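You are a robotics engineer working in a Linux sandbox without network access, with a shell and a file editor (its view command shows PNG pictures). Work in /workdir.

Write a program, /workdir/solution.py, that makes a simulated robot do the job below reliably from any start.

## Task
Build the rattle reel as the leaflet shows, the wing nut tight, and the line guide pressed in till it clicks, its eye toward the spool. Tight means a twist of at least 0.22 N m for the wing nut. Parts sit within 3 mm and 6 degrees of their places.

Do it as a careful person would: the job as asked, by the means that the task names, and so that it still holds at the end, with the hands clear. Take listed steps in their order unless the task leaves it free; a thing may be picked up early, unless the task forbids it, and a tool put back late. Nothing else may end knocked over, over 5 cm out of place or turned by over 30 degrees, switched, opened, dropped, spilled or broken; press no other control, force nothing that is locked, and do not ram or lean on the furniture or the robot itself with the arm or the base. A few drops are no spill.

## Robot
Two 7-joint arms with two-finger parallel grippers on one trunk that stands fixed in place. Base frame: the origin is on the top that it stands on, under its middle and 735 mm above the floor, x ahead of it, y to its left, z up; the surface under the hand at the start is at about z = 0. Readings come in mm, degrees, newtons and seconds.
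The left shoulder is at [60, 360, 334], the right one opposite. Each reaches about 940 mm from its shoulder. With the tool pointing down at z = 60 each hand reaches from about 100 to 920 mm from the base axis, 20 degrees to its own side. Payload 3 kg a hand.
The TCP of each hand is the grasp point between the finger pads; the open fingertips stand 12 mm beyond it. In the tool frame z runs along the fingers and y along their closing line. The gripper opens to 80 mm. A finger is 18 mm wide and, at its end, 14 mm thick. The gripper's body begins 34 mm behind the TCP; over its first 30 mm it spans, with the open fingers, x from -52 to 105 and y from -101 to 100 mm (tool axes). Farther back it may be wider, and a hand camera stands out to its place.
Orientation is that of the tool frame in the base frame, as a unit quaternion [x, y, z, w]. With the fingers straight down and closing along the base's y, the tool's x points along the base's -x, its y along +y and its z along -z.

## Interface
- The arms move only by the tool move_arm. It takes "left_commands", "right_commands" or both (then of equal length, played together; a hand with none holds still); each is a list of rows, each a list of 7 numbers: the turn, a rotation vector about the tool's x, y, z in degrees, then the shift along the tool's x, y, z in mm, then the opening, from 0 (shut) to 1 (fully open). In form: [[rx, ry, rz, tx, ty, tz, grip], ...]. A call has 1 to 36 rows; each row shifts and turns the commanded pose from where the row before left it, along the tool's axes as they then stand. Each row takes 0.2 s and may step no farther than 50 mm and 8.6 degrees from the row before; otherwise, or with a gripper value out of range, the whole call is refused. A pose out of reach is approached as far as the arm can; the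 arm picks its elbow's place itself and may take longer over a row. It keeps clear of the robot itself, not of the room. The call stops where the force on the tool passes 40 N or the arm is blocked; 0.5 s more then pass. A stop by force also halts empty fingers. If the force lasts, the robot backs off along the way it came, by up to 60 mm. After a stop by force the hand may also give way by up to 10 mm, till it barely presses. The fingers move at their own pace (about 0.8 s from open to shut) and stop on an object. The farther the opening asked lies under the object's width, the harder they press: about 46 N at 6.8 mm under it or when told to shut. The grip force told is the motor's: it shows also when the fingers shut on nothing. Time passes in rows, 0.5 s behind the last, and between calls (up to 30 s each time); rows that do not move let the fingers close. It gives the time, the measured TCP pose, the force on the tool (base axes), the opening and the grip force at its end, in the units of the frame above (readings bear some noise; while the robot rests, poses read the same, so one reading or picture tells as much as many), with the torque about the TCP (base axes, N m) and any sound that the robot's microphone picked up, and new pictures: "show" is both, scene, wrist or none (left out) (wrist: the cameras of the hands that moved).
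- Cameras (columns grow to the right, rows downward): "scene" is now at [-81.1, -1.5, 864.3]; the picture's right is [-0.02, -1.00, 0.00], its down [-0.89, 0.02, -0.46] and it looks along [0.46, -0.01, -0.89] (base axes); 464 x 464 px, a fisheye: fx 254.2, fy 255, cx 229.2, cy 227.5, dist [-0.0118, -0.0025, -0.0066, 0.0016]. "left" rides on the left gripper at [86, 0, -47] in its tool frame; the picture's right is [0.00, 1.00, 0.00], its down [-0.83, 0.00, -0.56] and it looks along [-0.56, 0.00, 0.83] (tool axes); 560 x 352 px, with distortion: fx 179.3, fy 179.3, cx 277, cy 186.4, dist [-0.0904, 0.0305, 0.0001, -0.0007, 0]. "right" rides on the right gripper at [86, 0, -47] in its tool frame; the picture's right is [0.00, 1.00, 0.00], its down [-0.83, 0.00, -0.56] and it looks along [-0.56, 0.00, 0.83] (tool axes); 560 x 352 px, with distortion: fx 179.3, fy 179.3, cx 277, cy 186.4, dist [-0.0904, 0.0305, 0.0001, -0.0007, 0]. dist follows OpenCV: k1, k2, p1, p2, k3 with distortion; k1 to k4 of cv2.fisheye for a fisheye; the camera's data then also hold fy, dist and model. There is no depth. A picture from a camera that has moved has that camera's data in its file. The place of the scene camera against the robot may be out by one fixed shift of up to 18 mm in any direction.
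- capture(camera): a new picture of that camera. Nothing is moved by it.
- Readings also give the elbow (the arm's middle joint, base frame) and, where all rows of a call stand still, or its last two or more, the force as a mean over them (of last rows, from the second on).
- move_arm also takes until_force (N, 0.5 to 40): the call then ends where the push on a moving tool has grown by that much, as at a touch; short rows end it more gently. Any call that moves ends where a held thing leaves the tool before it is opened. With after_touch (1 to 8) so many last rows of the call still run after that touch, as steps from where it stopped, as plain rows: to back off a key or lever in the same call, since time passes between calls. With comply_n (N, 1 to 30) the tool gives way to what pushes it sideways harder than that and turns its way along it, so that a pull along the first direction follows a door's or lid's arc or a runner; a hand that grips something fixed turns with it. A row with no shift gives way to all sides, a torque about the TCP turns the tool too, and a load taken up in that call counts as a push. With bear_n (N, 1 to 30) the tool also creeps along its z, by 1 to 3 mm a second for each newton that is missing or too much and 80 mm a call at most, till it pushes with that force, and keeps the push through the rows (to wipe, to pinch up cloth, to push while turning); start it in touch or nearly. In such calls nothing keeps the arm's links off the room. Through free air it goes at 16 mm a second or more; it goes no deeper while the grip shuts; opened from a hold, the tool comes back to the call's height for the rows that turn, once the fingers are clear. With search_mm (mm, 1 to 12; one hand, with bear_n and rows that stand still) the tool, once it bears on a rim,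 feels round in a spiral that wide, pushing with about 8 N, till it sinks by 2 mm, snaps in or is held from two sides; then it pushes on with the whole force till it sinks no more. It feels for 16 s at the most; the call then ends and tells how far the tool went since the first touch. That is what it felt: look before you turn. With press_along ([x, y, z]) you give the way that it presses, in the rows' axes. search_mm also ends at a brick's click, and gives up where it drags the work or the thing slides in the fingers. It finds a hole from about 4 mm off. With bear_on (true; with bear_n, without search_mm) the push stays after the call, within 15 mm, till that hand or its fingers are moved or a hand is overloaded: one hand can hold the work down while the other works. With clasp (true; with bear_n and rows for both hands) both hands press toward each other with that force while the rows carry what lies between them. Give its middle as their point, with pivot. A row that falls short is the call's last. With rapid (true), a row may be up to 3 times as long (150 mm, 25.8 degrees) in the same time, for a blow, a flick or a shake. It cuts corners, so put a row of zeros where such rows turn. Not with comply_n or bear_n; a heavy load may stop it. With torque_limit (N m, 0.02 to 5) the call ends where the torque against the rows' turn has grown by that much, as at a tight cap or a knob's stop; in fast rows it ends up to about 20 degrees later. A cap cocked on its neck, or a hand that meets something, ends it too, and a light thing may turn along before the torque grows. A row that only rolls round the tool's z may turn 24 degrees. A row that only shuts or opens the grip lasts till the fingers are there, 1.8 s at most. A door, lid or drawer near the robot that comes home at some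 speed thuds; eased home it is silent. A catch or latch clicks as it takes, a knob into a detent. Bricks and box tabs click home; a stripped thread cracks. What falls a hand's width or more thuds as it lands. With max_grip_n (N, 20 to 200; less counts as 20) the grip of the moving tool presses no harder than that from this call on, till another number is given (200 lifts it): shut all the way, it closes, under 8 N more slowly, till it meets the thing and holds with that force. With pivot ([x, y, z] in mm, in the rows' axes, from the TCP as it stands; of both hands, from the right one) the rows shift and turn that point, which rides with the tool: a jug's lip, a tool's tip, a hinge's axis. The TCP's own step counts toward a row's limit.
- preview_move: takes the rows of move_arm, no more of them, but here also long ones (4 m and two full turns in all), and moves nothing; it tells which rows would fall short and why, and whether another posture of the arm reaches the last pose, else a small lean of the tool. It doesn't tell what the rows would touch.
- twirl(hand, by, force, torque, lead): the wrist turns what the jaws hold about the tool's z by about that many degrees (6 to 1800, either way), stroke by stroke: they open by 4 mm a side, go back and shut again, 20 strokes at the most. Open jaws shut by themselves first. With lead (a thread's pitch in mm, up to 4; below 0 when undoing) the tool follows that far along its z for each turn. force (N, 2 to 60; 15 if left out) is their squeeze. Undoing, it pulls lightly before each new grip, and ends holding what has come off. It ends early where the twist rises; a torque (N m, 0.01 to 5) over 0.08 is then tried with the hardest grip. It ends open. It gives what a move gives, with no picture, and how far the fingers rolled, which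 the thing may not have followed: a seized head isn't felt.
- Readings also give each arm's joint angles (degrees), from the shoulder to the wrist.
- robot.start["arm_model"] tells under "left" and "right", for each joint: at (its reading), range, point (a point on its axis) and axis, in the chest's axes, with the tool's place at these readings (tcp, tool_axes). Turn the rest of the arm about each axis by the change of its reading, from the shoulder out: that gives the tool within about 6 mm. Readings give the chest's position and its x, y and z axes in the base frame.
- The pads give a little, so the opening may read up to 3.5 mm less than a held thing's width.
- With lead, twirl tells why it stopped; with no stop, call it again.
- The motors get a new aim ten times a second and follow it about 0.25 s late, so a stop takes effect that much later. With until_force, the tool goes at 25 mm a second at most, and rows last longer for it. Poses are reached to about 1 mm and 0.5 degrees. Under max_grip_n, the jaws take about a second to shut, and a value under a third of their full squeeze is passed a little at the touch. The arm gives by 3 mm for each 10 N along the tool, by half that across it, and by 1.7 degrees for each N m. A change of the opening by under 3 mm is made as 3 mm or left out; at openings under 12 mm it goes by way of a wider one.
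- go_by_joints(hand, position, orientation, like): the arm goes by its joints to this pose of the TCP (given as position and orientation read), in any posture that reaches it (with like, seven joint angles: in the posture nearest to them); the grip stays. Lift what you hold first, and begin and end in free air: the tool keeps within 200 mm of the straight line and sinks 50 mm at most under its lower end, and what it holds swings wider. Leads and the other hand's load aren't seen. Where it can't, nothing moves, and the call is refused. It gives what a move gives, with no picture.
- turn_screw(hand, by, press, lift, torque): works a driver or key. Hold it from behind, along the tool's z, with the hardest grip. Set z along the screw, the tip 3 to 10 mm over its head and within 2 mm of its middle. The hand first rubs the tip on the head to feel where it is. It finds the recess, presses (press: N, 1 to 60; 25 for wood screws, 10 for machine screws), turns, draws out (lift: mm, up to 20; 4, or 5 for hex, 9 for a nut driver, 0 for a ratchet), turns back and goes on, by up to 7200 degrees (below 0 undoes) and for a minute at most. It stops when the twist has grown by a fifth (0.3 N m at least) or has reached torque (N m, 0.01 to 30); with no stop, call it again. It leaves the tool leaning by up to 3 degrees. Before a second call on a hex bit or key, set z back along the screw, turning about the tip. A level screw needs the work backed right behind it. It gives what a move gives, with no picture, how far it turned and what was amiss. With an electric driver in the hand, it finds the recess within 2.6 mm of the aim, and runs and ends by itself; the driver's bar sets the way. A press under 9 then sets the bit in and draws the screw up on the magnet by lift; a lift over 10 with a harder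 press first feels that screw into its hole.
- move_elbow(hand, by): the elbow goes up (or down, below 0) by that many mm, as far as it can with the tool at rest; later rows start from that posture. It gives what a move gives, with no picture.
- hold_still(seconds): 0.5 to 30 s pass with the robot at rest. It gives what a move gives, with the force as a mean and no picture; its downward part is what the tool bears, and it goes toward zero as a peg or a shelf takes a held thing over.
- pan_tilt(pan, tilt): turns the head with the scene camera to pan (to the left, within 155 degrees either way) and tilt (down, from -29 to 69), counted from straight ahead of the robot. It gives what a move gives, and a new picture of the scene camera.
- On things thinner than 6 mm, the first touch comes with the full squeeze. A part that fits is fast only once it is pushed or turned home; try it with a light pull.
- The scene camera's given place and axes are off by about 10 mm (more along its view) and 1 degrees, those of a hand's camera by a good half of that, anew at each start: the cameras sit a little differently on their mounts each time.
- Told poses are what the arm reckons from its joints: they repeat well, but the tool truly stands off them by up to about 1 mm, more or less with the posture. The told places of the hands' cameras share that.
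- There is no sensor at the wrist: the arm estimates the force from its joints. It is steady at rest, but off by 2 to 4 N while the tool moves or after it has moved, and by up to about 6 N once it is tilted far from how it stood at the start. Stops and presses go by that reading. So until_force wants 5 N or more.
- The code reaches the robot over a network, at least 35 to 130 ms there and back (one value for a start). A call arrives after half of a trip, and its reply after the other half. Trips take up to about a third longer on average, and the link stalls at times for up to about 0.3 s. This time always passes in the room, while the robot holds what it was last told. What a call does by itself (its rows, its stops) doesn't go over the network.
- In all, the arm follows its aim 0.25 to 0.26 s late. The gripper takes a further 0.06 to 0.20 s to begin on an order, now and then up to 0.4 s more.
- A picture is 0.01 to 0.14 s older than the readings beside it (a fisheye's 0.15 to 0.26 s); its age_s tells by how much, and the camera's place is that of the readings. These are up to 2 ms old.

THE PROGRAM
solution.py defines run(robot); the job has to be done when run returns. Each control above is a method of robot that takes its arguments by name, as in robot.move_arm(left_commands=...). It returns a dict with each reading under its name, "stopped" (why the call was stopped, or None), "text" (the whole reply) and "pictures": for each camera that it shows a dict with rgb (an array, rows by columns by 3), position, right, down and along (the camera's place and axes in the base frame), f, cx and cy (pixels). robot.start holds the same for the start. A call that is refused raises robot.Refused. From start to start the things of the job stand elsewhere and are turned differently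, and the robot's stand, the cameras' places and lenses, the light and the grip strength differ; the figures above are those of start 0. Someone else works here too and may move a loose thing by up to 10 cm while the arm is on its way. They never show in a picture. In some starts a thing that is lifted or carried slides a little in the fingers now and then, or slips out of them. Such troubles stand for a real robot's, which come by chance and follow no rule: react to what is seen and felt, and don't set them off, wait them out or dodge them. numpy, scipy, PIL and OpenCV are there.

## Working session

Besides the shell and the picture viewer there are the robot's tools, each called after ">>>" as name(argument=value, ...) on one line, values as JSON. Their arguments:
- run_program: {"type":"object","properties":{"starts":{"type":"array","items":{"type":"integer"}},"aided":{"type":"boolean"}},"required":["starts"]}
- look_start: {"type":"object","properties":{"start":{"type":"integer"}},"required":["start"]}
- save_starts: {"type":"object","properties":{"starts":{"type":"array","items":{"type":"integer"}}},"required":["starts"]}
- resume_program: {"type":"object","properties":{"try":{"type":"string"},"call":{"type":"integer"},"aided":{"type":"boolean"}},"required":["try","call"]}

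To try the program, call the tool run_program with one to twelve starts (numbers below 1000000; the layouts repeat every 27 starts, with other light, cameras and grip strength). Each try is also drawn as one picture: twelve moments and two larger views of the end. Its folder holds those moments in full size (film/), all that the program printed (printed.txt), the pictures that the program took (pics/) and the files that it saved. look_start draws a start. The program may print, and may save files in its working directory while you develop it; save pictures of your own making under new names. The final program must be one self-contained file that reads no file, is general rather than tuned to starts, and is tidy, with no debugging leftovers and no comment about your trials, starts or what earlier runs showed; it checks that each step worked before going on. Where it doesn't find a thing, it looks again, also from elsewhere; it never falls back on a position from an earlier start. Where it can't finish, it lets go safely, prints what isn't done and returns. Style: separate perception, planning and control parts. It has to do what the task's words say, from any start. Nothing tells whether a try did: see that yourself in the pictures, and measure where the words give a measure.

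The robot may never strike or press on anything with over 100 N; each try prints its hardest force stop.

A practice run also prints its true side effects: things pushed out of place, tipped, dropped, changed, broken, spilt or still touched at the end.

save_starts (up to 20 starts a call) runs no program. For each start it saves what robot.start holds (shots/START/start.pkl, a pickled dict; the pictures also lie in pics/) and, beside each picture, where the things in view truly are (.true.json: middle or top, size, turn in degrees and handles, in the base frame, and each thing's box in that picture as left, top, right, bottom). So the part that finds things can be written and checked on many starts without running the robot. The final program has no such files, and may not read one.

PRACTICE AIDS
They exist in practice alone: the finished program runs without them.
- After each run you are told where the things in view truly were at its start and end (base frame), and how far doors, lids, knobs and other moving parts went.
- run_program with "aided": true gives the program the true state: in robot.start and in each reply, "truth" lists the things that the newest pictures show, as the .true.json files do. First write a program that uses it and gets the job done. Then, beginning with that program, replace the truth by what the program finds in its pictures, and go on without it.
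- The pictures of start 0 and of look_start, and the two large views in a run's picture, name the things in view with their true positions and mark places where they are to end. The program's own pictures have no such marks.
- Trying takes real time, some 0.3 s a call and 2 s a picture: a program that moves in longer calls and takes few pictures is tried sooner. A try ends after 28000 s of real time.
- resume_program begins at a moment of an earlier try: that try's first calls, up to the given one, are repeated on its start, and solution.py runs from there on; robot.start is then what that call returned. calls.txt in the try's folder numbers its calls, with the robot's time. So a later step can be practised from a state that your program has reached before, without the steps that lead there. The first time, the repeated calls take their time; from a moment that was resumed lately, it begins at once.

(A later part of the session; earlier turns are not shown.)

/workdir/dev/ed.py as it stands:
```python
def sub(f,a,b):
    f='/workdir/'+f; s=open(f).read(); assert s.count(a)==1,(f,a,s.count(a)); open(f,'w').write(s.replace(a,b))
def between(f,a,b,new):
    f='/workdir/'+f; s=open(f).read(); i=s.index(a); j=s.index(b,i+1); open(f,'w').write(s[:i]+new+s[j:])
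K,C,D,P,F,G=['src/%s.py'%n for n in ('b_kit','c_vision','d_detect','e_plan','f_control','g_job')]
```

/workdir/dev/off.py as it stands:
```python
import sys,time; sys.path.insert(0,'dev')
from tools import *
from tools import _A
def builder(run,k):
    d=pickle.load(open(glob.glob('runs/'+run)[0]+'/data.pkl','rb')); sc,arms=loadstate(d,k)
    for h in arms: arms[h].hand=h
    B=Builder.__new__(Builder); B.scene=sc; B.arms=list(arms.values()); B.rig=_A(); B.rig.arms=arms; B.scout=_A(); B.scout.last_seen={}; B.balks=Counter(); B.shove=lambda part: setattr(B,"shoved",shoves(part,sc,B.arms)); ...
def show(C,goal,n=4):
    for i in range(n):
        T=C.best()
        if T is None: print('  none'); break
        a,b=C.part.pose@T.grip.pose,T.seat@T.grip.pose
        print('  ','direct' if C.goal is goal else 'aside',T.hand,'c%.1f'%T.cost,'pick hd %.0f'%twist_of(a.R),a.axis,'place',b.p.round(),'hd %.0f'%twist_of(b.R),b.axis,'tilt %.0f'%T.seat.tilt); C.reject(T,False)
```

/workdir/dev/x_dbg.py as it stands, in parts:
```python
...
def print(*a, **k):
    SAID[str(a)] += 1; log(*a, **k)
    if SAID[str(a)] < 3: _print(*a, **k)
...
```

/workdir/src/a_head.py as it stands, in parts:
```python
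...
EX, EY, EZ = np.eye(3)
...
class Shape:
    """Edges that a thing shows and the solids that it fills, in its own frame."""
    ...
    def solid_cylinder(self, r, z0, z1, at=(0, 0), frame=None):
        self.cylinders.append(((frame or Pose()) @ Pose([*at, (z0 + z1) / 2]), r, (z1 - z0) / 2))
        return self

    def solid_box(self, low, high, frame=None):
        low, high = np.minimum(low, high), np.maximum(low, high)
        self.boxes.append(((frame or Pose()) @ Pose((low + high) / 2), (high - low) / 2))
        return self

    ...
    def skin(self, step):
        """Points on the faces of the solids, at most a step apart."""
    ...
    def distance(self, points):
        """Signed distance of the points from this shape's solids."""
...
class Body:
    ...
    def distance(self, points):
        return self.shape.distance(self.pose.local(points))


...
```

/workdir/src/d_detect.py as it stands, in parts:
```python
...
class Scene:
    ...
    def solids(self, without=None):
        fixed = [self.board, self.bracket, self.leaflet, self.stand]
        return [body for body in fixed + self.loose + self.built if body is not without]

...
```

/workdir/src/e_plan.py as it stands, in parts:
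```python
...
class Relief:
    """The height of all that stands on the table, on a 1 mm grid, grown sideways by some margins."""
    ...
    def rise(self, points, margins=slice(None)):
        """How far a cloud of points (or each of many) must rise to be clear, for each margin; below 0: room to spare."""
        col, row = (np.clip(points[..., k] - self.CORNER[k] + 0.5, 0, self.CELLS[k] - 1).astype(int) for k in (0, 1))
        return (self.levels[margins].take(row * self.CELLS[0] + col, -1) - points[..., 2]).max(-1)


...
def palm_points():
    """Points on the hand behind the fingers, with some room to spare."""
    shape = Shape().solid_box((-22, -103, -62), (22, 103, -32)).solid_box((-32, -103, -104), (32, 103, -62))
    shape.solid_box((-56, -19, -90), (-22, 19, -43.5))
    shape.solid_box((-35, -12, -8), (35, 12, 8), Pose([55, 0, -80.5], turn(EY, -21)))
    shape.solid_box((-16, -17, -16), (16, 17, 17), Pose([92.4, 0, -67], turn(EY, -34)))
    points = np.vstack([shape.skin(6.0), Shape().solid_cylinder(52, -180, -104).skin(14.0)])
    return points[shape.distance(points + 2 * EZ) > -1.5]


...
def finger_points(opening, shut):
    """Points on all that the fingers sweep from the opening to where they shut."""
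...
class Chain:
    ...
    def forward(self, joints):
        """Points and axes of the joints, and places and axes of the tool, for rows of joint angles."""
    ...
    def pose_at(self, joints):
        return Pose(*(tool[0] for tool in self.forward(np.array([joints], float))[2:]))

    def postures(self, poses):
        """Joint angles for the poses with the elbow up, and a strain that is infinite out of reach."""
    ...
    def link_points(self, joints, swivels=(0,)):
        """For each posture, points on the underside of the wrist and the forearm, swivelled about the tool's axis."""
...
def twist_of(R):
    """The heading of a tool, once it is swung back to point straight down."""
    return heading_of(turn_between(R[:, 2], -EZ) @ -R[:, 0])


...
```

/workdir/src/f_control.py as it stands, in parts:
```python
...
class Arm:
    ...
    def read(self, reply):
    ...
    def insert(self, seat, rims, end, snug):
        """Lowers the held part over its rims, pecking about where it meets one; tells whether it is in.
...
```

```bash
cd /workdir; cat runs/061_start242/log.txt | head -8 | cut -c1-200; cat > dev/t.py <<'EOF'
from off import *
B=builder('061_start242',0); sc=B.scene; arm=B.rig.arms['left']; ch=arm.chain
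j=np.array([[ 89.7, 36.3, -18.6, 114.9, -22.5, 61.8, -31.6]])
P=ch.pose_at(j[0]); print(P.p,P.axis,twist_of(P.R))
pts,axes,_,_=ch.forward(j); print(pts[0])
for b in sc.solids():
    r=Relief([b]); print(b.name, r.rise(P(palm_points())).round(1), r.rise(ch.link_points(j))[:,0].round(1), r.rise(P(finger_points(12,12))).round(1))
print(ch.postures([P]))
EOF
python3 -c "import sys,os;sys.path.insert(0,'dev');exec(open('dev/t.py').read())"; ls runs/061_start242/film runs/061_start242/pics | head -40
```

```text
0 place_part spacer call 37 t 60 short 0
 take ASIDE tilt 90>90 l c22.1 lean -43 hd 41>-120 fall 0 agr 0.75 moved [1.5 1.  0. ] w 11.5/12
 stop 51 [295.  -81.7  54.7] [ 89.7  36.3 -18.6 114.9 -22.5  61.8 -31.6] stopped in row 4 (left hand): the force on the tool changed by as much as was asked; the commanded pose now lies on the row's l
  touch holding [ 0.   0.1 14.8] F [0.5 2.5 4.7]
0 place_part spacer call 54 t 91 short 0
 take ASIDE tilt 90>36 l c7.4 lean -14 hd -28>-150 fall 14 agr 0.85 moved [ 1.1 -0.2 -0. ] w 23.0/24
 search spacer 1 [(np.float64(0.85), array([252., -83.,  18.]), 0)]
0 place_part spacer call 71 t 128 short 0
[295.21 -82.22  54.56] [ 0.34  0.58 -0.74] -119.60836465156727
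[[  59.93  360.01  334.  ]
 [  59.93  360.01  334.  ]
 [  60.97  172.92  588.76]
 [  87.63  110.09  542.46]
 [ 211.06 -130.42  257.5 ]
 [ 211.06 -130.42  257.5 ]
 [ 260.76 -140.02  128.54]]
board [-36.8 -36.8 -28.8 -28.8] [-135.7 -135.7 -135.7 -127.7] [-27.1 -27.1 -27.1 -27.1]
bracket [-17.2 -17.2 -17.2 -17.2] [-124.2 -124.2 -124.2 -116.1] [-39.1 -39.1 -39.1 -39.1]
leaflet [-48.8 -48.8 -48.8 -48.8] [-147.7 -147.7 -147.7 -147.7] [-39.1 -39.1 -39.1 -39.1]
stand [-48.8 -48.8 -48.8 -48.8] [-147.7 -147.7 -147.7 -147.7] [-39.1 -39.1 -39.1 -39.1]
bushing [-48.8 -48.8 -48.8 -48.8] [-147.7 -147.7 -147.7 -147.7] [-39.1 -39.1 -39.1 -39.1]
washer [-48.8 -48.8 -48.8 -48.8] [-147.7 -147.7 -147.7 -147.7] [-39.1 -39.1 -39.1 -39.1]
rung [-48.8 -48.8 -48.8 -48.8] [-147.7 -147.7 -147.7 -147.7] [-39.1 -39.1 -39.1 -39.1]
rung [-48.8 -48.8 -48.8 -48.8] [-147.7 -147.7 -147.7 -147.7] [-39.1 -39.1 -39.1 -39.1]
rung [-48.8 -48.8 -48.8 -48.8] [-147.7 -147.7 -147.7 -147.7] [-39.1 -39.1 -39.1 -39.1]
rung [-48.8 -48.8 -48.8 -48.8] [-147.7 -147.7 -147.7 -147.7] [-39.1 -39.1 -39.1 -39.1]
rung [-48.8 -48.8 -48.8 -48.8] [-147.7 -147.7 -147.7 -147.7] [-39.1 -39.1 -39.1 -39.1]
rung [-48.8 -48.8 -48.8 -48.8] [-147.7 -147.7 -147.7 -147.7] [-39.1 -39.1 -39.1 -39.1]
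guide [-48.8 -48.8 -48.8 -48.8] [-147.7 -147.7 -147.7 -147.7] [-39.1 -39.1 -39.1 -39.1]
red half [-48.8 -48.8 -48.8 -48.8] [-143.1 -143.1 -143.1 -143.1] [-39.1 -39.1 -39.1 -39.1]
cream half [-48.8 -48.8 -48.8 -48.8] [-147.7 -147.7 -147.7 -147.7] [-39.1 -39.1 -39.1 -39.1]
bell [-48.8 -48.8 -48.8 -48.8] [-147.7 -147.7 -147.7 -147.7] [-39.1 -39.1 -39.1 -39.1]
bell [-48.8 -48.8 -48.8 -48.8] [-147.7 -147.7 -147.7 -147.7] [-39.1 -39.1 -39.1 -39.1]
bell [-48.8 -48.8 -48.8 -48.8] [-147.7 -147.7 -147.7 -147.7] [-39.1 -39.1 -39.1 -39.1]
spacer [-48.8 -48.8 -48.8 -48.8] [-147.7 -147.7 -147.7 -147.7] [-39.1 -39.1 -39.1 -39.1]
wing nut [-48.8 -48.8 -48.8 -48.8] [-147.7 -147.7 -147.7 -147.7] [-39.1 -39.1 -39.1 -39.1]
(array([[ 71.81,  34.78,   0.  , 113.93, -33.66,  66.23, -24.19]]), array([0.]))
runs/061_start242/film:
00_0s.png
01_13s.png
02_24s.png
03_43s.png
04_53s.png
05_67s.png
06_79s.png
07_90s.png
08_111s.png
09_132s.png
10_147s.png
11_157s.png

runs/061_start242/pics:
048_left.json
048_left.png
054_left.json
054_left.png
070_left.json
070_left.png
076_left.json
076_left.png
091_left.json
091_left.png
097_left.json
097_left.png
108_left.json
108_left.png
115_left.json
115_left.png
```

```bash
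cd /workdir; grep -n "" runs/061_start242/calls.txt | sed -n 44,56p; printf 'def run(robot):\n    print(robot.start["text"][:400])\n' > solution.py
```

```text
44:44 73.8 s move_arm
45:45 75.6 s move_arm
46:46 76.8 s move_arm
47:47 78.8 s move_arm
48:48 79.1 s preview_move
49:49 84.7 s move_arm
50:50 85.7 s move_arm
51:51 87.2 s move_arm
52:52 88.4 s move_arm
53:53 90.2 s move_arm
54:54 91.0 s move_arm
55:55 105.8 s preview_move
56:56 109.4 s move_arm
```

>>> resume_program(try="061_start242", call=51)

```text
start 242: the program ran to its end; ended at 87 s after 0 calls; force stops 0; side effects: reel spacer is still touched; picture: runs/062_start242/film.png
truly, at the start (base frame, mm): spool bushing middle [377.0, -111.0, 47.0], turned -45.0 degrees; red spool half middle [79.0, -111.0, 34.0], turned -89.0 degrees; cream spool half middle [238.0, 26.0, 24.0], turned -45.0 degrees; reel bell middle [358.0, -314.0, 21.0], turned 22.0 degrees; reel bell middle [532.0, -424.0, 9.0], turned 63.0 degrees; reel bell middle [369.0, -451.0, 9.0], turned -103.0 degrees; spool rung middle [451.0, -249.0, 42.0], turned -45.0 degrees; spool rung middle [487.0, -284.0, 42.0], turned -45.0 degrees; spool rung middle [522.0, -320.0, 42.0], turned -45.0 degrees; spool rung middle [490.0, -210.0, 42.0], turned -45.0 degrees; spool rung middle [525.0, -245.0, 42.0], turned -45.0 degrees; spool rung middle [561.0, -281.0, 42.0], turned -45.0 degrees; drag washer middle [419.0, -153.0, 22.0], turned -45.0 degrees; line guide middle [430.0, -411.0, 49.0], turned -45.0 degrees; reel leaflet middle [512.0, 16.0, 133.0], turned -42.0 degrees; orange cloth middle [659.0, -479.0, 22.0], its own corners [[566.0, -492.0, 13.0], [646.0, -501.0, 1.0], [671.0, -584.0, 20.0], [679.0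, -371.0, 1.0]], 25% lying open
truly, at the end (base frame, mm): spool spacer middle [300.0, -75.0, 38.0], turned -123.0 degrees; spool bushing middle [377.0, -111.0, 47.0], turned -45.0 degrees; red spool half middle [79.0, -111.0, 34.0], turned -89.0 degrees; cream spool half middle [238.0, 25.0, 24.0], turned -45.0 degrees; reel bell middle [358.0, -314.0, 21.0], turned 22.0 degrees; reel bell middle [532.0, -424.0, 9.0], turned 63.0 degrees; reel bell middle [369.0, -451.0, 9.0], turned -103.0 degrees; spool rung middle [451.0, -249.0, 42.0], turned -45.0 degrees; spool rung middle [487.0, -284.0, 42.0], turned -45.0 degrees; spool rung middle [522.0, -320.0, 42.0], turned -45.0 degrees; spool rung middle [490.0, -210.0, 42.0], turned -45.0 degrees; spool rung middle [525.0, -245.0, 42.0], turned -45.0 degrees; spool rung middle [561.0, -281.0, 42.0], turned -45.0 degrees; drag washer middle [419.0, -153.0, 22.0], turned -45.0 degrees; wing nut middle [212.0, -307.0, 10.0], turned -170.0 degrees; line guide middle [430.0, -411.0, 49.0], turned -45.0 degrees
time: 87.2
left_position: [295.5, -82.2, 54.7]
left_orientation: [0.806, 0.469, 0.315, -0.176]
left_wrist_force: [0.5, 2.5, 4.7]
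left_wrist_torque: [-0.76, 0.13, 0.19]
left_width: 11.5
left_grasp_force: 36.0
left_joint angles: [89.7, 36.3, -18.6, 114.9, -22.5, 61.8, -31.6]
left_elbow: [88.0, 110.1, 542.9]
right_position: [24.0, -924.0, 314.6]
right_orientation: [0.632, 0.761, 0.09, -0.116]
right_w
```

View /workdir/runs/062_start242/film.png

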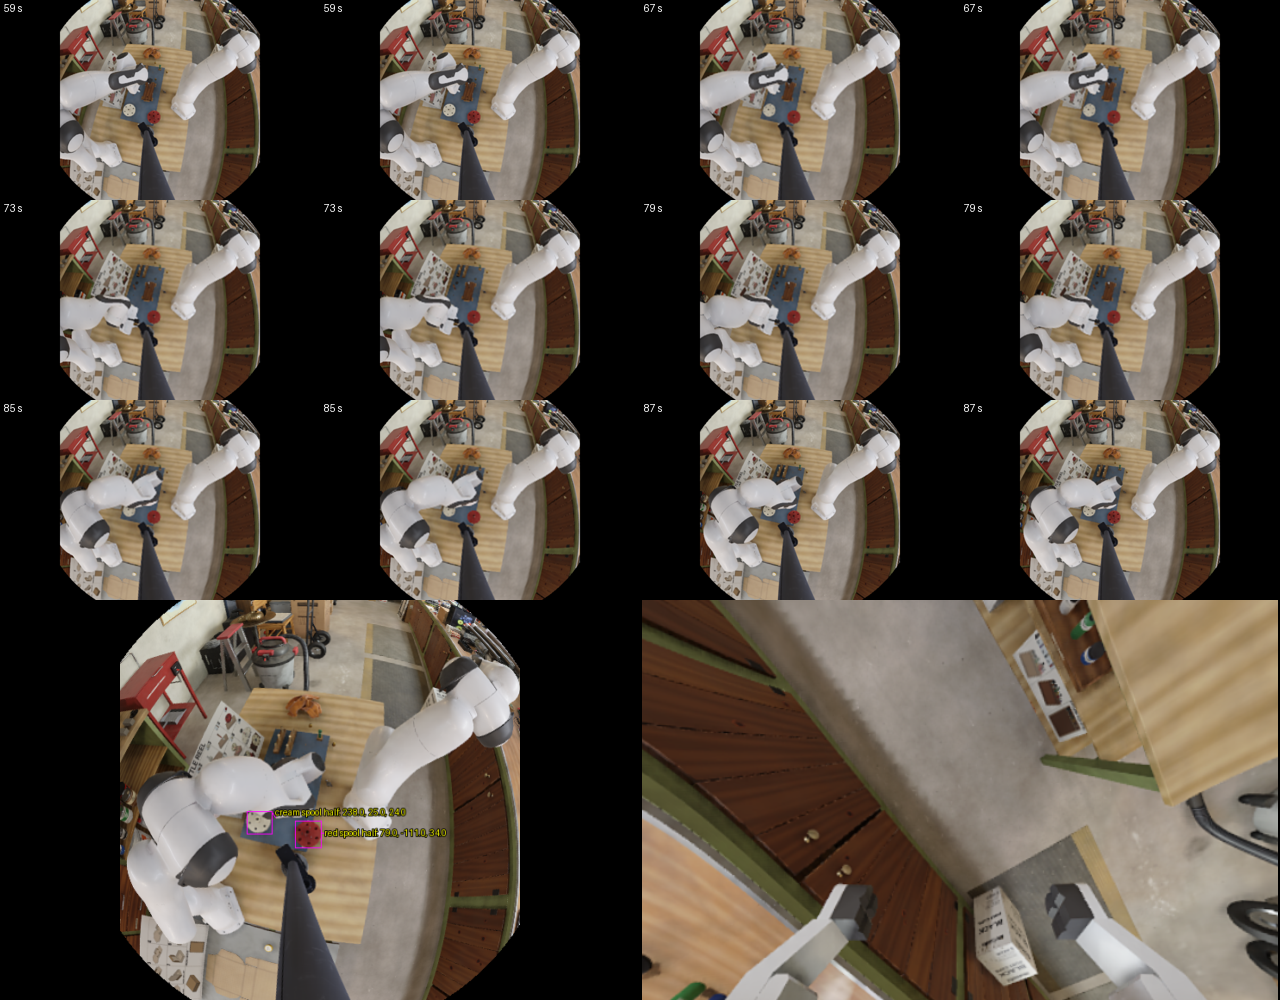

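```bash
cd /workdir; cat > /tmp/e.py <<'EOF'
import sys; sys.path.insert(0,'dev')
from ed import *
sub(P,'''    points = np.vstack([shape.skin(6.0), Shape().solid_cylinder(52, -180, -104).skin(14.0)])
''','''    wrist = Shape().solid_cylinder(52, -180, -104).solid_box((-34, -94, -160), (34, 94, -104))
    points = np.vstack([shape.skin(6.0), wrist.skin(12.0)])
''')
EOF
python3 /tmp/e.py; grep -n "def skin" -A28 src/a_head.py; python3 -c "import sys,os;sys.path.insert(0,'dev');exec(open('dev/t.py').read()); print(len(palm_points()))" | grep -v rung
```

```text
220:    def skin(self, step):
221-        """Points on the faces of the solids, at most a step apart."""
222-        def ticks(half):
223-            return np.linspace(-half, half, int(2 * half / step) + 2)
224-
225-        points = []
226-        for frame, half in self.boxes:
227-            q = np.stack(np.meshgrid(*map(ticks, half)), -1).reshape(-1, 3)
228-            points.append(frame(q[(np.abs(q) > half - 1e-6).any(1)]))
229-        for frame, r, half in self.cylinders:
230-            around = np.array([toward(a) for a in np.linspace(0, 360, int(6.3 * r / step) + 6, endpoint=False)])
231-            points += [frame(r * around + z * EZ) for z in ticks(half)]
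232-            points += [frame(x * around + z * EZ) for z in (-half, half) for x in np.arange(step / 2, r, step)]
233-        return np.vstack(points)
234-
235-    def distance(self, points):
236-        """Signed distance of the points from this shape's solids."""
237-        best = np.full(len(points), np.inf)
238-        gaps = [np.abs(frame.local(points)) - half for frame, half in self.boxes]
239-        for frame, r, half in self.cylinders:
240-            q = frame.local(points)
241-            gaps.append(np.c_[np.hypot(q[:, 0], q[:, 1]) - r, np.abs(q[:, 2]) - half])
242-        for gap in gaps:
243-            best = np.minimum(best, np.linalg.norm(np.maximum(gap, 0), axis=1) + np.minimum(gap.max(1), 0))
244-        return best
245-
246-
247-class Body:
248-    """A shape at a pose."""
[295.21 -82.22  54.56] [ 0.34  0.58 -0.74] -119.60836465156727
[[  59.93  360.01  334.  ]
 [  59.93  360.01  334.  ]
 [  60.97  172.92  588.76]
 [  87.63  110.09  542.46]
 [ 211.06 -130.42  257.5 ]
 [ 211.06 -130.42  257.5 ]
 [ 260.76 -140.02  128.54]]
board [-36.8 -36.8 -28.8 -28.8] [-135.7 -135.7 -135.7 -127.7] [-27.1 -27.1 -27.1 -27.1]
bracket [ 1.7  1.7 10.  10. ] [-124.2 -124.2 -124.2 -116.1] [-39.1 -39.1 -39.1 -39.1]
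leaflet [-48.8 -48.8 -48.8 -48.8] [-147.7 -147.7 -147.7 -147.7] [-39.1 -39.1 -39.1 -39.1]
stand [-48.8 -48.8 -48.8 -48.8] [-147.7 -147.7 -147.7 -147.7] [-39.1 -39.1 -39.1 -39.1]
bushing [-48.8 -48.8 -48.8 -48.8] [-147.7 -147.7 -147.7 -147.7] [-39.1 -39.1 -39.1 -39.1]
washer [-48.8 -48.8 -48.8 -48.8] [-147.7 -147.7 -147.7 -147.7] [-39.1 -39.1 -39.1 -39.1]
guide [-48.8 -48.8 -48.8 -48.8] [-147.7 -147.7 -147.7 -147.7] [-39.1 -39.1 -39.1 -39.1]
red half [-48.8 -48.8 -48.8 -48.8] [-143.1 -143.1 -143.1 -143.1] [-39.1 -39.1 -39.1 -39.1]
cream half [-48.8 -48.8 -48.8 -48.8] [-147.7 -147.7 -147.7 -147.7] [-39.1 -39.1 -39.1 -39.1]
bell [-48.8 -48.8 -48.8 -48.8] [-147.7 -147.7 -147.7 -147.7] [-39.1 -39.1 -39.1 -39.1]
bell [-48.8 -48.8 -48.8 -48.8] [-147.7 -147.7 -147.7 -147.7] [-39.1 -39.1 -39.1 -39.1]
bell [-48.8 -48.8 -48.8 -48.8] [-147.7 -147.7 -147.7 -147.7] [-39.1 -39.1 -39.1 -39.1]
spacer [-48.8 -48.8 -48.8 -48.8] [-147.7 -147.7 -147.7 -147.7] [-39.1 -39.1 -39.1 -39.1]
wing nut [-48.8 -48.8 -48.8 -48.8] [-147.7 -147.7 -147.7 -147.7] [-39.1 -39.1 -39.1 -39.1]
(array([[ 71.81,  34.78,   0.  , 113.93, -33.66,  66.23, -24.19]]), array([0.]))
2909
```

```bash
cd /workdir; cat > /tmp/e.py <<'EOF'
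import sys; sys.path.insert(0,'dev')
from ed import *
sub(P,'''    points = np.vstack([shape.skin(6.0), wrist.skin(12.0)])
    return points[shape.distance(points + 2 * EZ) > -1.5]
''','''    points = np.vstack([shape.skin(6.0), wrist.skin(10.0)])
    return points[np.minimum(shape.distance(points + 2 * EZ), wrist.distance(points + 2 * EZ)) > -1.5]
''')
EOF
python3 /tmp/e.py;  python3 -c "import sys,os;sys.path.insert(0,'dev');exec(open('dev/t.py').read()); print(len(palm_points()))" | grep -E "bracket|^[0-9]"; cat src/d_detect.py
```

```text
bracket [ 4.4  4.4 11.3 18.2] [-124.2 -124.2 -124.2 -116.1] [-39.1 -39.1 -39.1 -39.1]
2717


# ======================================================================================
# Perception: the board, the cameras' mounts and the parts
# ======================================================================================

# How well a shape has to agree with its picture.
GONE, FOUND, PLAIN, SURE = 0.18, 0.3, 0.5, 0.6


def top_view(view, frame, half, step, z):
    """The picture laid flat on level z of the frame: (colours, which cells are in view)."""
    xs, ys = np.meshgrid(np.arange(-half[0], half[0] + 1, step), np.arange(-half[1], half[1] + 1, step))
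    pixels, inside = view.project(frame(np.c_[xs.ravel(), ys.ravel(), np.full(xs.size, z)]))
    return view.colours(pixels).reshape(*xs.shape, 3), inside.reshape(xs.shape)


def find_board(view):
    """The blue parts board in the head's picture, to about 2 cm, or None."""
    step, middle = 5.0, np.array([350.0, 0.0, 0.0])
    xs, ys = np.meshgrid(np.arange(-310, 311, step), np.arange(-170, 171, step))
    on_board = (np.abs(xs) < BOARD_HALF[0]) & (np.abs(ys) < BOARD_HALF[1])
    cells = np.c_[xs.ravel(), ys.ravel(), np.full(xs.size, BOARD_TOP + 3)]
    wood = (BOARD.distance(cells) < 1) | (BRACKET.distance(BRACKET_ON_BOARD.local(cells)) < 1)
    pattern = np.where(on_board & ~wood.reshape(xs.shape), 1.0, -1.0).astype(np.float32)
    best = (-1.0, None)
    for yaw in range(0, 180, 2):
        frame = upright(middle, yaw)
        colours, inside = top_view(view, frame, (750, 750), step, BOARD_TOP)
        blueness = np.log((colours[:, :, 2].clip(0) + 8) / (colours[:, :, 0].clip(0) + 8))
        over_cast = blueness - np.percentile(blueness[inside], 85)
        blue = (np.clip(over_cast / 0.12 - 0.4, 0, 1) * inside).astype(np.float32)
        for flip in (0, 180):
            scores = cv2.matchTemplate(blue, pattern[::-1, ::-1] if flip else pattern, cv2.TM_CCORR)
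            _, score, _, corner = cv2.minMaxLoc(scores / (pattern > 0).sum())
            if score > best[0]:
                best = (score, upright(frame([corner[0] * step - 440, corner[1] * step - 580, 0]), yaw + flip))
    return best[1] if best[0] > 0.35 else None


def seat_camera_on_fingers(views):
    """A first, rough correction of a hand camera's place from where it sees the fingers."""
    view = views[0]
    for reach, step, blur in ((16, 1.6, 2.0), (2, 0.5, 1.0)):
        shifts = grid(reach, step, np.eye(3))
        score = sum(scan([v], Body(finger_marks(v.opening), v.tool), shifts @ v.pose.R.T, blur=blur,
                         on_gripper=True) for v in views)
        view.mount.error = view.mount.error @ Pose(-shifts[score.argmax()])


def calibrate(views, board, bracket):
    """Fixes a hand camera's mount and the places of board and bracket; gives the share matched."""
    seat_camera_on_fingers(views)
    for view in views:
        seen = board.at(board.pose)
        for reach, step, blur in ((63, 3.0, 2.5), (4, 1.0, 1.0)):
            shifts = grid(reach, step)
            score = scan([view], seen, shifts, blur=blur)
            score += scan([view], bracket.at(seen.pose @ BRACKET_ON_BOARD), shifts, blur=blur)
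            seen.pose = seen.pose.shifted(shifts[score.argmax()])
        view.drift = board.pose.p - seen.pose.p
    offset = np.median([view.drift for view in views], axis=0)
    board.pose = board.pose.shifted(-offset)
    for view in views:
        view.drift = np.zeros(3)
    loose = (5, 5, 2, 0, 0, 2)
    fit(views, [(board, loose)], reaches=(9, 7, 6, 5, 4, 3), mount=(3, 3, 3, 1, 1, 1), drift=0.1)
    bracket.pose = board.pose @ BRACKET_ON_BOARD
    return fit(views, [(board, loose), (bracket, loose)], reaches=(3, 2.5, 2, 1.5, 1.5),
               mount=(3, 3, 3, 1, 1, 1), drift=0.2)


def locate_leaflet(views, scene):
    shifts = grid(48, 3.0, scene.board.pose.R.T[:2])
    tries = [scene.leaflet.at(scene.leaflet.pose.turned(turn(EZ, yaw))) for yaw in range(-6, 7)]
    scores = np.array([scan(views, body, shifts, [scene.board], blur=1.5) for body in tries])
    best, shift = np.unravel_index(scores.argmax(), scores.shape)
    if scores.max() > 0.4:
        scene.leaflet.pose = tries[best].pose.shifted(shifts[shift])
        fit(views, [(scene.leaflet, (5, 5, 0, 1, 0, 2), scene.leaflet.pose)], [scene.board])


def learn_board_colour(views, scene):
    points = scene.board.pose(grid(130, 13, (2 * EX, EY)) + (BOARD_TOP + 1) * EZ)
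    tones = [view.colours(view.project(points[view.sees(points, scene.solids())])[0], view.tones) for view in views]
    views[0].mount.board_colour = np.median(np.vstack(tones), axis=0)


def overlap(views, body, others):
    """How much of the body's outline has its colour, and how well outline and patch cover each other, 0 to 1."""
    common = inner = either = 0.0
    for view in views:
        pixels, inside = view.project(body.pose(body.shape.corners))
        if inside.mean() > 0.5:
            low, high = pixels.min(0), pixels.max(0)
            ticks = [np.linspace(a - 0.3 * (b - a), b + 0.3 * (b - a), 40) for a, b in zip(low, high)]
            pixels = np.stack(np.meshgrid(*ticks), -1).reshape(-1, 2)
            rays, depth = view.rays(pixels), np.linalg.norm(body.middle - view.eye)
            depths = np.minimum(depth, (body.lowest + 3 - view.eye[2]) / np.minimum(rays[:, 2], -1e-3))
            seen = view.sees(view.eye + rays * depths[:, None], others, 1.0)
            covered = body.hides(view.eye, view.eye + 2 * depth * rays[seen])
            like = view.colours(pixels[seen], view.likeness(body.name))[:, 0].clip(0, 1)
            common += (like * covered).sum()
            inner += covered.sum()
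            either += np.maximum(like, covered).sum() + 0.1 * (~seen).sum()
    return common / max(inner, 40.0), common / max(either, 100.0)


def in_sight(view, body, others):
    """Whether the view has a fair share of the body's edges."""
    bare = visible_edges(view, body, on_gripper=True)[0]
    return len(visible_edges(view, body, others)[0]) > max(0.4 * len(bare), 20)


def settle(views, body, others, sigmas, reach=0.0):
    """Lays the body on its picture from up to reach mm off; gives how well it agrees there, 0 to 1."""
    if reach:
        shifts = grid(reach, reach / 5)
        body.pose = body.pose.shifted(shifts[scan(views, body, shifts, others).argmax()])
    share = fit(views, [(body, sigmas, Pose(body.middle))], others, reaches=(4, 3, 2, 1.5))
    coloured, covered = overlap(views, body, others)
    if body.name in RODS:
        edges = [scan([view], body, grid(0.5, 0.5), others).max() for view in views if in_sight(view, body, others)]
        edges += [0.25] * (len(edges) < 2)
        return float((0.8 * (np.mean(edges) + min(edges)) - 0.15) * min(6 * coloured, 1))
    return float(np.sqrt(share * covered))


def nearest_views(views, point, others):
    seeing = [view for view in views if view.sees(point[None], others)[0]]
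    return sorted(seeing, key=lambda view: np.linalg.norm(view.eye - point))[:3]


def colour_peaks(views, name, scene, frame, half, most):
    """Places within the area round the frame where the part's colour stands on the table in all views."""
    step, shape = 3.0, SHAPES[name]
    xs, ys = np.meshgrid(np.arange(-half[0], half[0] + 1, step), np.arange(-half[1], half[1] + 1, step))
    points = frame(np.c_[xs.ravel(), ys.ravel(), np.zeros(xs.size)])
    size = np.ptp(shape.corners, axis=0)
    points[:, 2] = scene.ground(points) + min(size.min() / 2, 8.0)
    total, count = np.zeros(xs.size), np.zeros(xs.size)
    for view in views:
        seen = view.sees(points, scene.solids(), 1.0)
        seen[seen] = view.sees(points[seen], [scene.stand, scene.leaflet, Body(MASTS, Pose())], 6.0)
        total[seen] += view.colours(view.project(points[seen])[0], view.likeness(name))[:, 0]
        count += seen
    colour = (total / (count + 0.3)).reshape(xs.shape)
    blur = np.median(size) / 4 / step
    merit = cv2.GaussianBlur(colour, (0, 0), blur) - cv2.GaussianBlur(colour, (0, 0), 4 * blur)
    peaks = np.flatnonzero((merit >= cv2.dilate(merit, np.ones((int(4 * blur) | 3,) * 2))) & (merit > 0.1))
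    return points[peaks[np.argsort(-merit.ravel()[peaks])][:most]]


def edge_peaks(views, name, scene, frame, half, most):
    """Places within the area round the frame where the edges of a rod show, standing or lying."""
    shape, others, tile, found = SHAPES[name], scene.solids(), 32, []
    turns = [np.eye(3), *(turn(EZ, yaw) @ LYING[name] for yaw in range(0, 180, 12))]
    for x, y in itertools.product(*(np.arange(-reach, reach + 1, tile) for reach in half)):
        place, shifts = frame([x, y, 0]), grid(tile / 2, 2.0)
        levels = scene.ground(place + shifts)
        place[2], shifts[:, 2] = levels.max(), levels - levels.max()
        seeing = nearest_views(views, place + 8 * EZ, others)
        if len(seeing) >= min(len(views), 2):
            for R in turns:
                scores = scan(seeing, Body(shape, resting(shape, place, R)), shifts, most=50)
                found.append((scores.max(), place + shifts[scores.argmax()]))
    places = []
    for _, place in sorted(found, key=lambda item: -item[0]):
        if len(places) < most and all(np.linalg.norm(place - other) > 15 for other in places):
            places.append(place)
    return places


def stances(name, place, scene):
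    """The ways in which the part may rest with its middle over the place: lists of poses, with sigmas."""
    shape = SHAPES[name]
    foot = shape.corners[shape.corners[:, 2] < 1.5] * [1, 1, 0]
    level = np.median(scene.ground(place + 0.4 * foot))
    slope = np.linalg.lstsq(np.c_[foot[:, :2], np.ones(len(foot))], scene.ground(place + foot), rcond=None)[0]
    place = np.array([*place[:2], level])
    spins = [turn(EZ, yaw) for yaw in range(0, PERIODS.get(name, 1), 6 if "half" in name else 12)]
    yield [resting(shape, place, R) for R in spins], (3, 3, 0.5, 0.7, 0.7, 6)
    if "half" in name and 0.03 < np.hypot(*slope[:2]) < 0.4:
        tipped = turn_between(EZ, unit([-slope[0], -slope[1], 1]))
        yield [Pose([*resting(shape, place, tipped).p[:2], slope[2] + 1], tipped @ R) for R in spins], (4, 4, 3, 5, 5, 6)
    if name == "wing nut" and any(body.distance(place + 3 * EZ + grid(20, 2)).min() < 0 for body in scene.solids()):
        yield [resting(shape, place, turn(EZ, yaw) @ turn(EY, 20)) for yaw in range(0, 360, 15)], (3, 3, 2, 8, 8, 8)
    if name in RODS:
        yield [resting(shape, place, turn(EZ, yaw) @ LYING[name]) for yaw in range(0, 180, 8)], (3, 3, 1.5, 4, 4, 10)
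        yield [Pose(place + (tilt / 10 - 4) * EZ, turn(EZ, yaw) @ turn(EX, tilt)) for tilt in (10, 20, 34, 48, 62, 76)
               for yaw in range(0, 360, 20 if tilt < 30 else 10)], (3, 3, 3, 6, 6, 6)
    elif name in LYING:
        yield [resting(shape, place, turn(EZ, yaw) @ LYING[name]) for yaw in range(0, 360, 15)], (3, 3, 0.5, 1, 1, 10)


def can_rest(rod, scene):
    """Whether a rod can stay so: it cuts through nothing, and if it leans, it has a rest or stands in a hole."""
    axis = rod.pose(np.outer(np.linspace(0.1, 1.9, 19), rod.shape.middle))
    axis = axis[np.argsort(axis[:, 2])]
    gaps = np.min([body.distance(axis) for body in scene.solids()], 0)
    in_hole = scene.ground(axis[:1])[0] > max(rod.lowest + 2, BOARD_TOP + 5)
    propped = in_hole or gaps[6:].min() < 10 or not 8 < rod.pose.tilt < 80
    return propped and gaps[4 * in_hole:].min() > 1.0 and rod.lowest > -3 and scene.stand.distance(axis).min() > 20


def recognise(views, name, place, scene):
    """The likeliest pose of such a part at about this place: (agreement, body)."""
    others, found = scene.solids(), []
    views = nearest_views(views, np.array([*place[:2], scene.ground(place[None])[0] + 10]), others)
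    shifts = grid(*((12, 2.0) if "half" in name else (9, 1.5) if name in RODS else (6, 1.2)))
    for poses, sigmas in stances(name, place, scene):
        bodies = [Body(SHAPES[name], pose, name) for pose in poses]
        scores = np.array([sum((scan([view], body, shifts, others, most=150) for view in views), np.zeros(len(shifts)))
                           for body in bodies])
        for k in np.argsort(-scores.max(1))[:3]:
            bodies[k].pose = bodies[k].pose.shifted(shifts[scores[k].argmax()])
            agreement = settle(views, bodies[k], others, sigmas)
            found.append((agreement * (name not in RODS or can_rest(bodies[k], scene)), bodies[k]))
    return max(found, key=lambda item: item[0])


def refit_held(view, held, grip, others, margin):
    """Finds how a part sits in the fingers now; it counts as slid where that matches better by the margin."""
    def pinch(body):
        across = view.tool.R[:, 1]
        return Pose(body.pose(grip.pinch), np.c_[unit(np.cross(across, -body.pose.axis)), across, -body.pose.axis])

    def refit(body):
        if body.name in ("red half", "cream half", "guide"):
            yaws = np.arange(-28, 29, 2) * (1.5 if body.name == "guide" else 1.0)
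            turned = [body.at(body.pose @ Pose(R=turn(EZ, yaw))) for yaw in yaws]
            scores = np.array([scan([view], other, grid(1, 1), others, most=600).max() for other in turned])
            body = turned[(scores - 0.002 * np.abs(yaws)).argmax()]
        spin = 2.0 * (body.name in PERIODS)
        return fit([view], [(body, (0.5, 0.3, 1.0, 0.5, 2.0, spin), pinch(body))], others), body

    def slide(body):
        return 0.02 * np.linalg.norm(body.pose(grip.pinch) - frame.p) + 0.005 * angle_between(body.pose.axis, held.pose.axis)

    frame, tips = pinch(held), np.arange(-42, 43, 3)
    share, best = refit(held.at(held.pose))
    if share < SURE:
        shifts = grid(10, 1.0, (0.7 * frame.R[:, 0], frame.R[:, 2]))
        tries = [held.at(held.pose.turned(turn(frame.R[:, 1], tip), frame.p)) for tip in tips]
        scores = np.array([scan([view], body, shifts, others) for body in tries])
        scores -= 0.004 * np.linalg.norm(shifts, axis=1) + 0.002 * np.abs(tips)[:, None]
        likeliest = np.argsort(-scores.max(1))[:3]
        slid = [refit(tries[k].at(tries[k].pose.shifted(shifts[scores[k].argmax()]))) for k in likeliest]
        share, best = max([(share + margin, best), *slid], key=lambda item: item[0] - slide(item[1]))
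    held.pose = best.pose
    return share


class Scene:
    """What the robot knows to stand on the table."""

    AREA = (400, 300)

    def __init__(self, board_pose):
        self.board = Body(BOARD, board_pose, "board")
        self.bracket = Body(BRACKET, board_pose @ BRACKET_ON_BOARD, "bracket")
        self.leaflet = Body(LEAFLET, board_pose @ LEAFLET_BEHIND_BOARD, "leaflet")
        self.stand = Body(STAND, Pose(), "stand")
        self.loose, self.built, self.empty_spots = [], [], []

    @property
    def axle(self):
        return self.bracket.pose([*AXLE_AT, 0])

    def solids(self, without=None):
        fixed = [self.board, self.bracket, self.leaflet, self.stand]
        return [body for body in fixed + self.loose + self.built if body is not without]

    def ground(self, points):
        """The height of the broad, level top that lies under each point."""
        heights = np.zeros(len(points))
        for body in [self.board, self.bracket, *(b for b in self.built if "half" in b.name)]:
            for frame, *size in body.shape.boxes + body.shape.cylinders:
                q = np.abs((body.pose @ frame).local(points))[:, :2]
                if len(size) == 2:
                    on = (np.hypot(*q.T) < size[0]) & (size[0] > 20)
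                else:
                    on = (q < size[0][:2]).all(1) & (size[0][:2].min() > 10)
                heights[on] = np.maximum(heights[on], body.pose(frame.p)[2] + np.atleast_1d(size[-1])[-1])
        return heights

    def register(self, view, focus, held):
        """Shifts the view till the fixed things, above all near the focus, lie on their pictures.

        The bracket has some play on the board: a look at it follows that, with all that it carries.
        """
        before = self.bracket.pose
        play = np.array([0.5, 0.5, 0, 0, 0, 0.25]) * (np.linalg.norm((focus - before.p)[:2]) < 75)
        fit([view], [(self.board, np.zeros(6)), (self.bracket, play)], self.solids() + held,
            reaches=(3, 2, 1.5, 1.5), drift=0.5, focus=focus)
        for body in self.built:
            body.pose = self.bracket.pose @ before.inverse() @ body.pose

    def fitted(self, name):
        return next(body for body in [self.bracket, *self.built] if body.name == name)

    def refit_spool(self, views, held=()):
        """Follows the red half, which has some play and can turn on its bushing, with all that it carries."""
        red = self.fitted("red half")
        rungs = [body for body in self.built if body.name == "rung"]
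        shape = spool_shape(11, 44, BELL_PINS, [red.pose.local(rung.pose.p)[:2] for rung in rungs])
        others = [body for body in self.solids(red) if body not in rungs] + list(held)
        spins = np.arange(-26, 27, 2)
        tries = [Body(shape, red.pose @ Pose(R=turn(EZ, spin))) for spin in spins]
        scores = np.array([scan(views, body, grid(0.7, 0.7), others, most=600).max() for body in tries])
        spool = tries[(scores - 0.015 * (spins != 0) - 0.001 * np.abs(spins)).argmax()]
        fit(views, [(spool, (0.3, 0.3, 0.2, 0, 0, 3))], others)
        change = spool.pose @ red.pose.inverse()
        for body in self.built[self.built.index(red):]:
            body.pose = change @ body.pose

    def follow_down(self, view, half, seat):
        """Finds a half that was let go on its way to the seat: it may have sunk, and turned a little."""
        shifts = np.outer(np.arange(-1.0, half.pose.p[2] - seat.p[2] + 4), EZ)
        tries = [half.at(upright(seat.p, seat.yaw + spin)) for spin in range(-28, 29, 2)]
        scores = np.array([scan([view], body, shifts, self.solids(), most=600) for body in tries])
        best, shift = np.unravel_index(scores.argmax(), scores.shape)
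        half.pose = tries[best].pose.shifted(shifts[shift])
        fit([view], [(half, (0.3, 0.3, 1.0, 0.5, 0.5, 2))], self.solids())

    def refit_nut(self, view, height):
        """Follows the wing nut, which has been turned down to about this height."""
        nut = self.fitted("wing nut")
        tries = [nut.at(upright([*nut.pose.p[:2], height], yaw)) for yaw in range(0, 180, 4)]
        nut.pose = max(tries, key=lambda body: scan([view], body, grid(1, 1), self.solids(nut)).max()).pose
        fit([view], [(nut, (0.3, 0.3, 1.0, 0, 0, 3))], self.solids(nut))

    def stance_of(self, views, rung):
        """A fitted rung as the views show it: upright, or leaning in its hole."""
        others, pivot = self.solids(rung), rung.pose([0, 0, 4])
        tries = [rung.at(rung.pose)] + [rung.at(rung.pose.turned(turn(toward(way), lean), pivot))
                                        for lean in (8, 13) for way in range(0, 360, 15)]
        scores = np.array([scan(views, body, grid(1, 1), others).max() for body in tries])
        tries = [tries[k] for k in {0, *np.argsort(-scores)[:2]}]
        shares = [fit(views, [(body, (0.5, 0.5, 0.5, 2, 2, 0), Pose(pivot))], others) for body in tries]
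        self.shares = shares
        return max(zip(shares, tries), key=lambda item: item[0] - 0.1 * (item[1].pose.tilt > 5))

    def doubt(self, body):
        """How much less a find counts on the board's printed label, or where a look or a pinch found nothing."""
        on_label = LABEL.distance(self.board.pose.local(body.middle[None]))[0] < 16
        return 0.15 * (on_label + sum(np.linalg.norm(body.middle - spot) < 12 for spot in self.empty_spots))

    def in_holder(self, part):
        return any(np.linalg.norm(self.board.pose(at) - part.pose.p) < 4 for at in HOLDERS.get(part.name, ()))

    def candidates(self, views, name, count, near=None, reach=130, least=FOUND):
        """What looks like a part of this name, anywhere or near a place: (agreement, body), the likeliest first."""
        frame, half = (self.board.pose, self.AREA) if near is None else (Pose(near), (reach, reach))
        places = list(colour_peaks(views, name, self, frame, half, count + 3))
        if name in RODS:
            views = [apart_from(view, self.solids()) for view in views]
            places += edge_peaks(views, name, self, frame, half, count + 3)
        found = [recognise(views, name, place, self) for place in places]
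        for at in HOLDERS.get(name, ()):
            body = Body(SHAPES[name], self.board.pose @ Pose(at), name)
            seeing = nearest_views(views, body.middle + 8 * EZ, self.solids())
            found.append((settle(seeing, body, self.solids(), (1, 1, 0.5, 0.7, 0.7, 3)) + 0.1, body))
        found, taken = [(agreement - self.doubt(body), body) for agreement, body in found], []
        self.found = found
        for agreement, body in sorted(found, key=lambda item: -item[0]):
            known = self.loose + [other for _, other in taken]
            if agreement > least and all(np.linalg.norm(body.middle - other.middle) > 12 for other in known):
                taken.append((agreement, body))
                if body.pose.tilt < 3.5:
                    body.pose = body.pose.turned(turn_between(body.pose.axis, EZ), body.middle)
        return taken[:count]

    def search(self, views, name, count=1, **where):
        """Takes the likeliest candidates into the scene as loose parts, and gives them."""
        parts = [body for _, body in self.candidates(views, name, count, **where)]
        self.loose += parts
        return parts

    def confirm(self, view, part):
        """Refits a loose part to a near view; tells whether it may still be there, which a pinch then settles."""
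        spin = 4 if part.name in PERIODS or part.pose.tilt > 45 else 0
        tip = 2.0 if 3 < part.pose.tilt < 45 else 0.2
        tries = {reach: part.at(part.pose) for reach in (0.0, 4.0)}
        scores = {reach: settle([view], body, self.solids(part), (3, 3, tip / 2, tip, tip, spin), reach)
                  for reach, body in tries.items()}
        reach = max(scores, key=lambda reach: scores[reach] - 0.015 * reach)
        self.agreement = agreement = scores[reach]
        if agreement < PLAIN and not self.in_holder(part):
            self.loose.remove(part)
            better = self.search([view], part.name, near=part.middle, reach=32, least=max(FOUND, agreement + 0.1))
            if better or agreement < GONE:
                return False
            self.loose.append(part)
        if agreement > GONE:
            # A holder tells the place better than one picture does.
            seen = tries[reach]
            part.pose = seen.pose.shifted(0.7 * self.in_holder(seen) * (part.pose.p - seen.pose.p))
        return True

    def shows(self, view, part):
        """Whether the view shows the fitted part in its place."""
        seen, others = part.at(part.pose), self.solids(part)
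        self.count = len(visible_edges(view, part, others)[0])
        self.seen = seen
        self.share = share = fit([view], [(seen, (0.5, 0.5, 1.0, 1, 1, 3 * (part.name in PERIODS)))], others)
        coloured = overlap([view], seen, others)[0]
        return (in_sight(view, part, others) and coloured > 0.1 and share + 0.2 * coloured > 0.56
                and np.linalg.norm(seen.middle - part.middle) < 3.0)

    def hanging(self, views, part):
        """The part where it hangs over its place, if the views show it there."""
        shifts = np.outer(np.arange(4.0, 100.0), EZ)
        seen = part.at(part.pose.shifted(shifts[scan(views, part, shifts, self.solids(part)).argmax()]))
        agreement = settle(views, seen, self.solids(part), (1, 1, 2, 3, 3, 3 * (part.name in PERIODS)))
        return seen if agreement > SURE and seen.middle[2] > part.middle[2] + 3.0 else None
```

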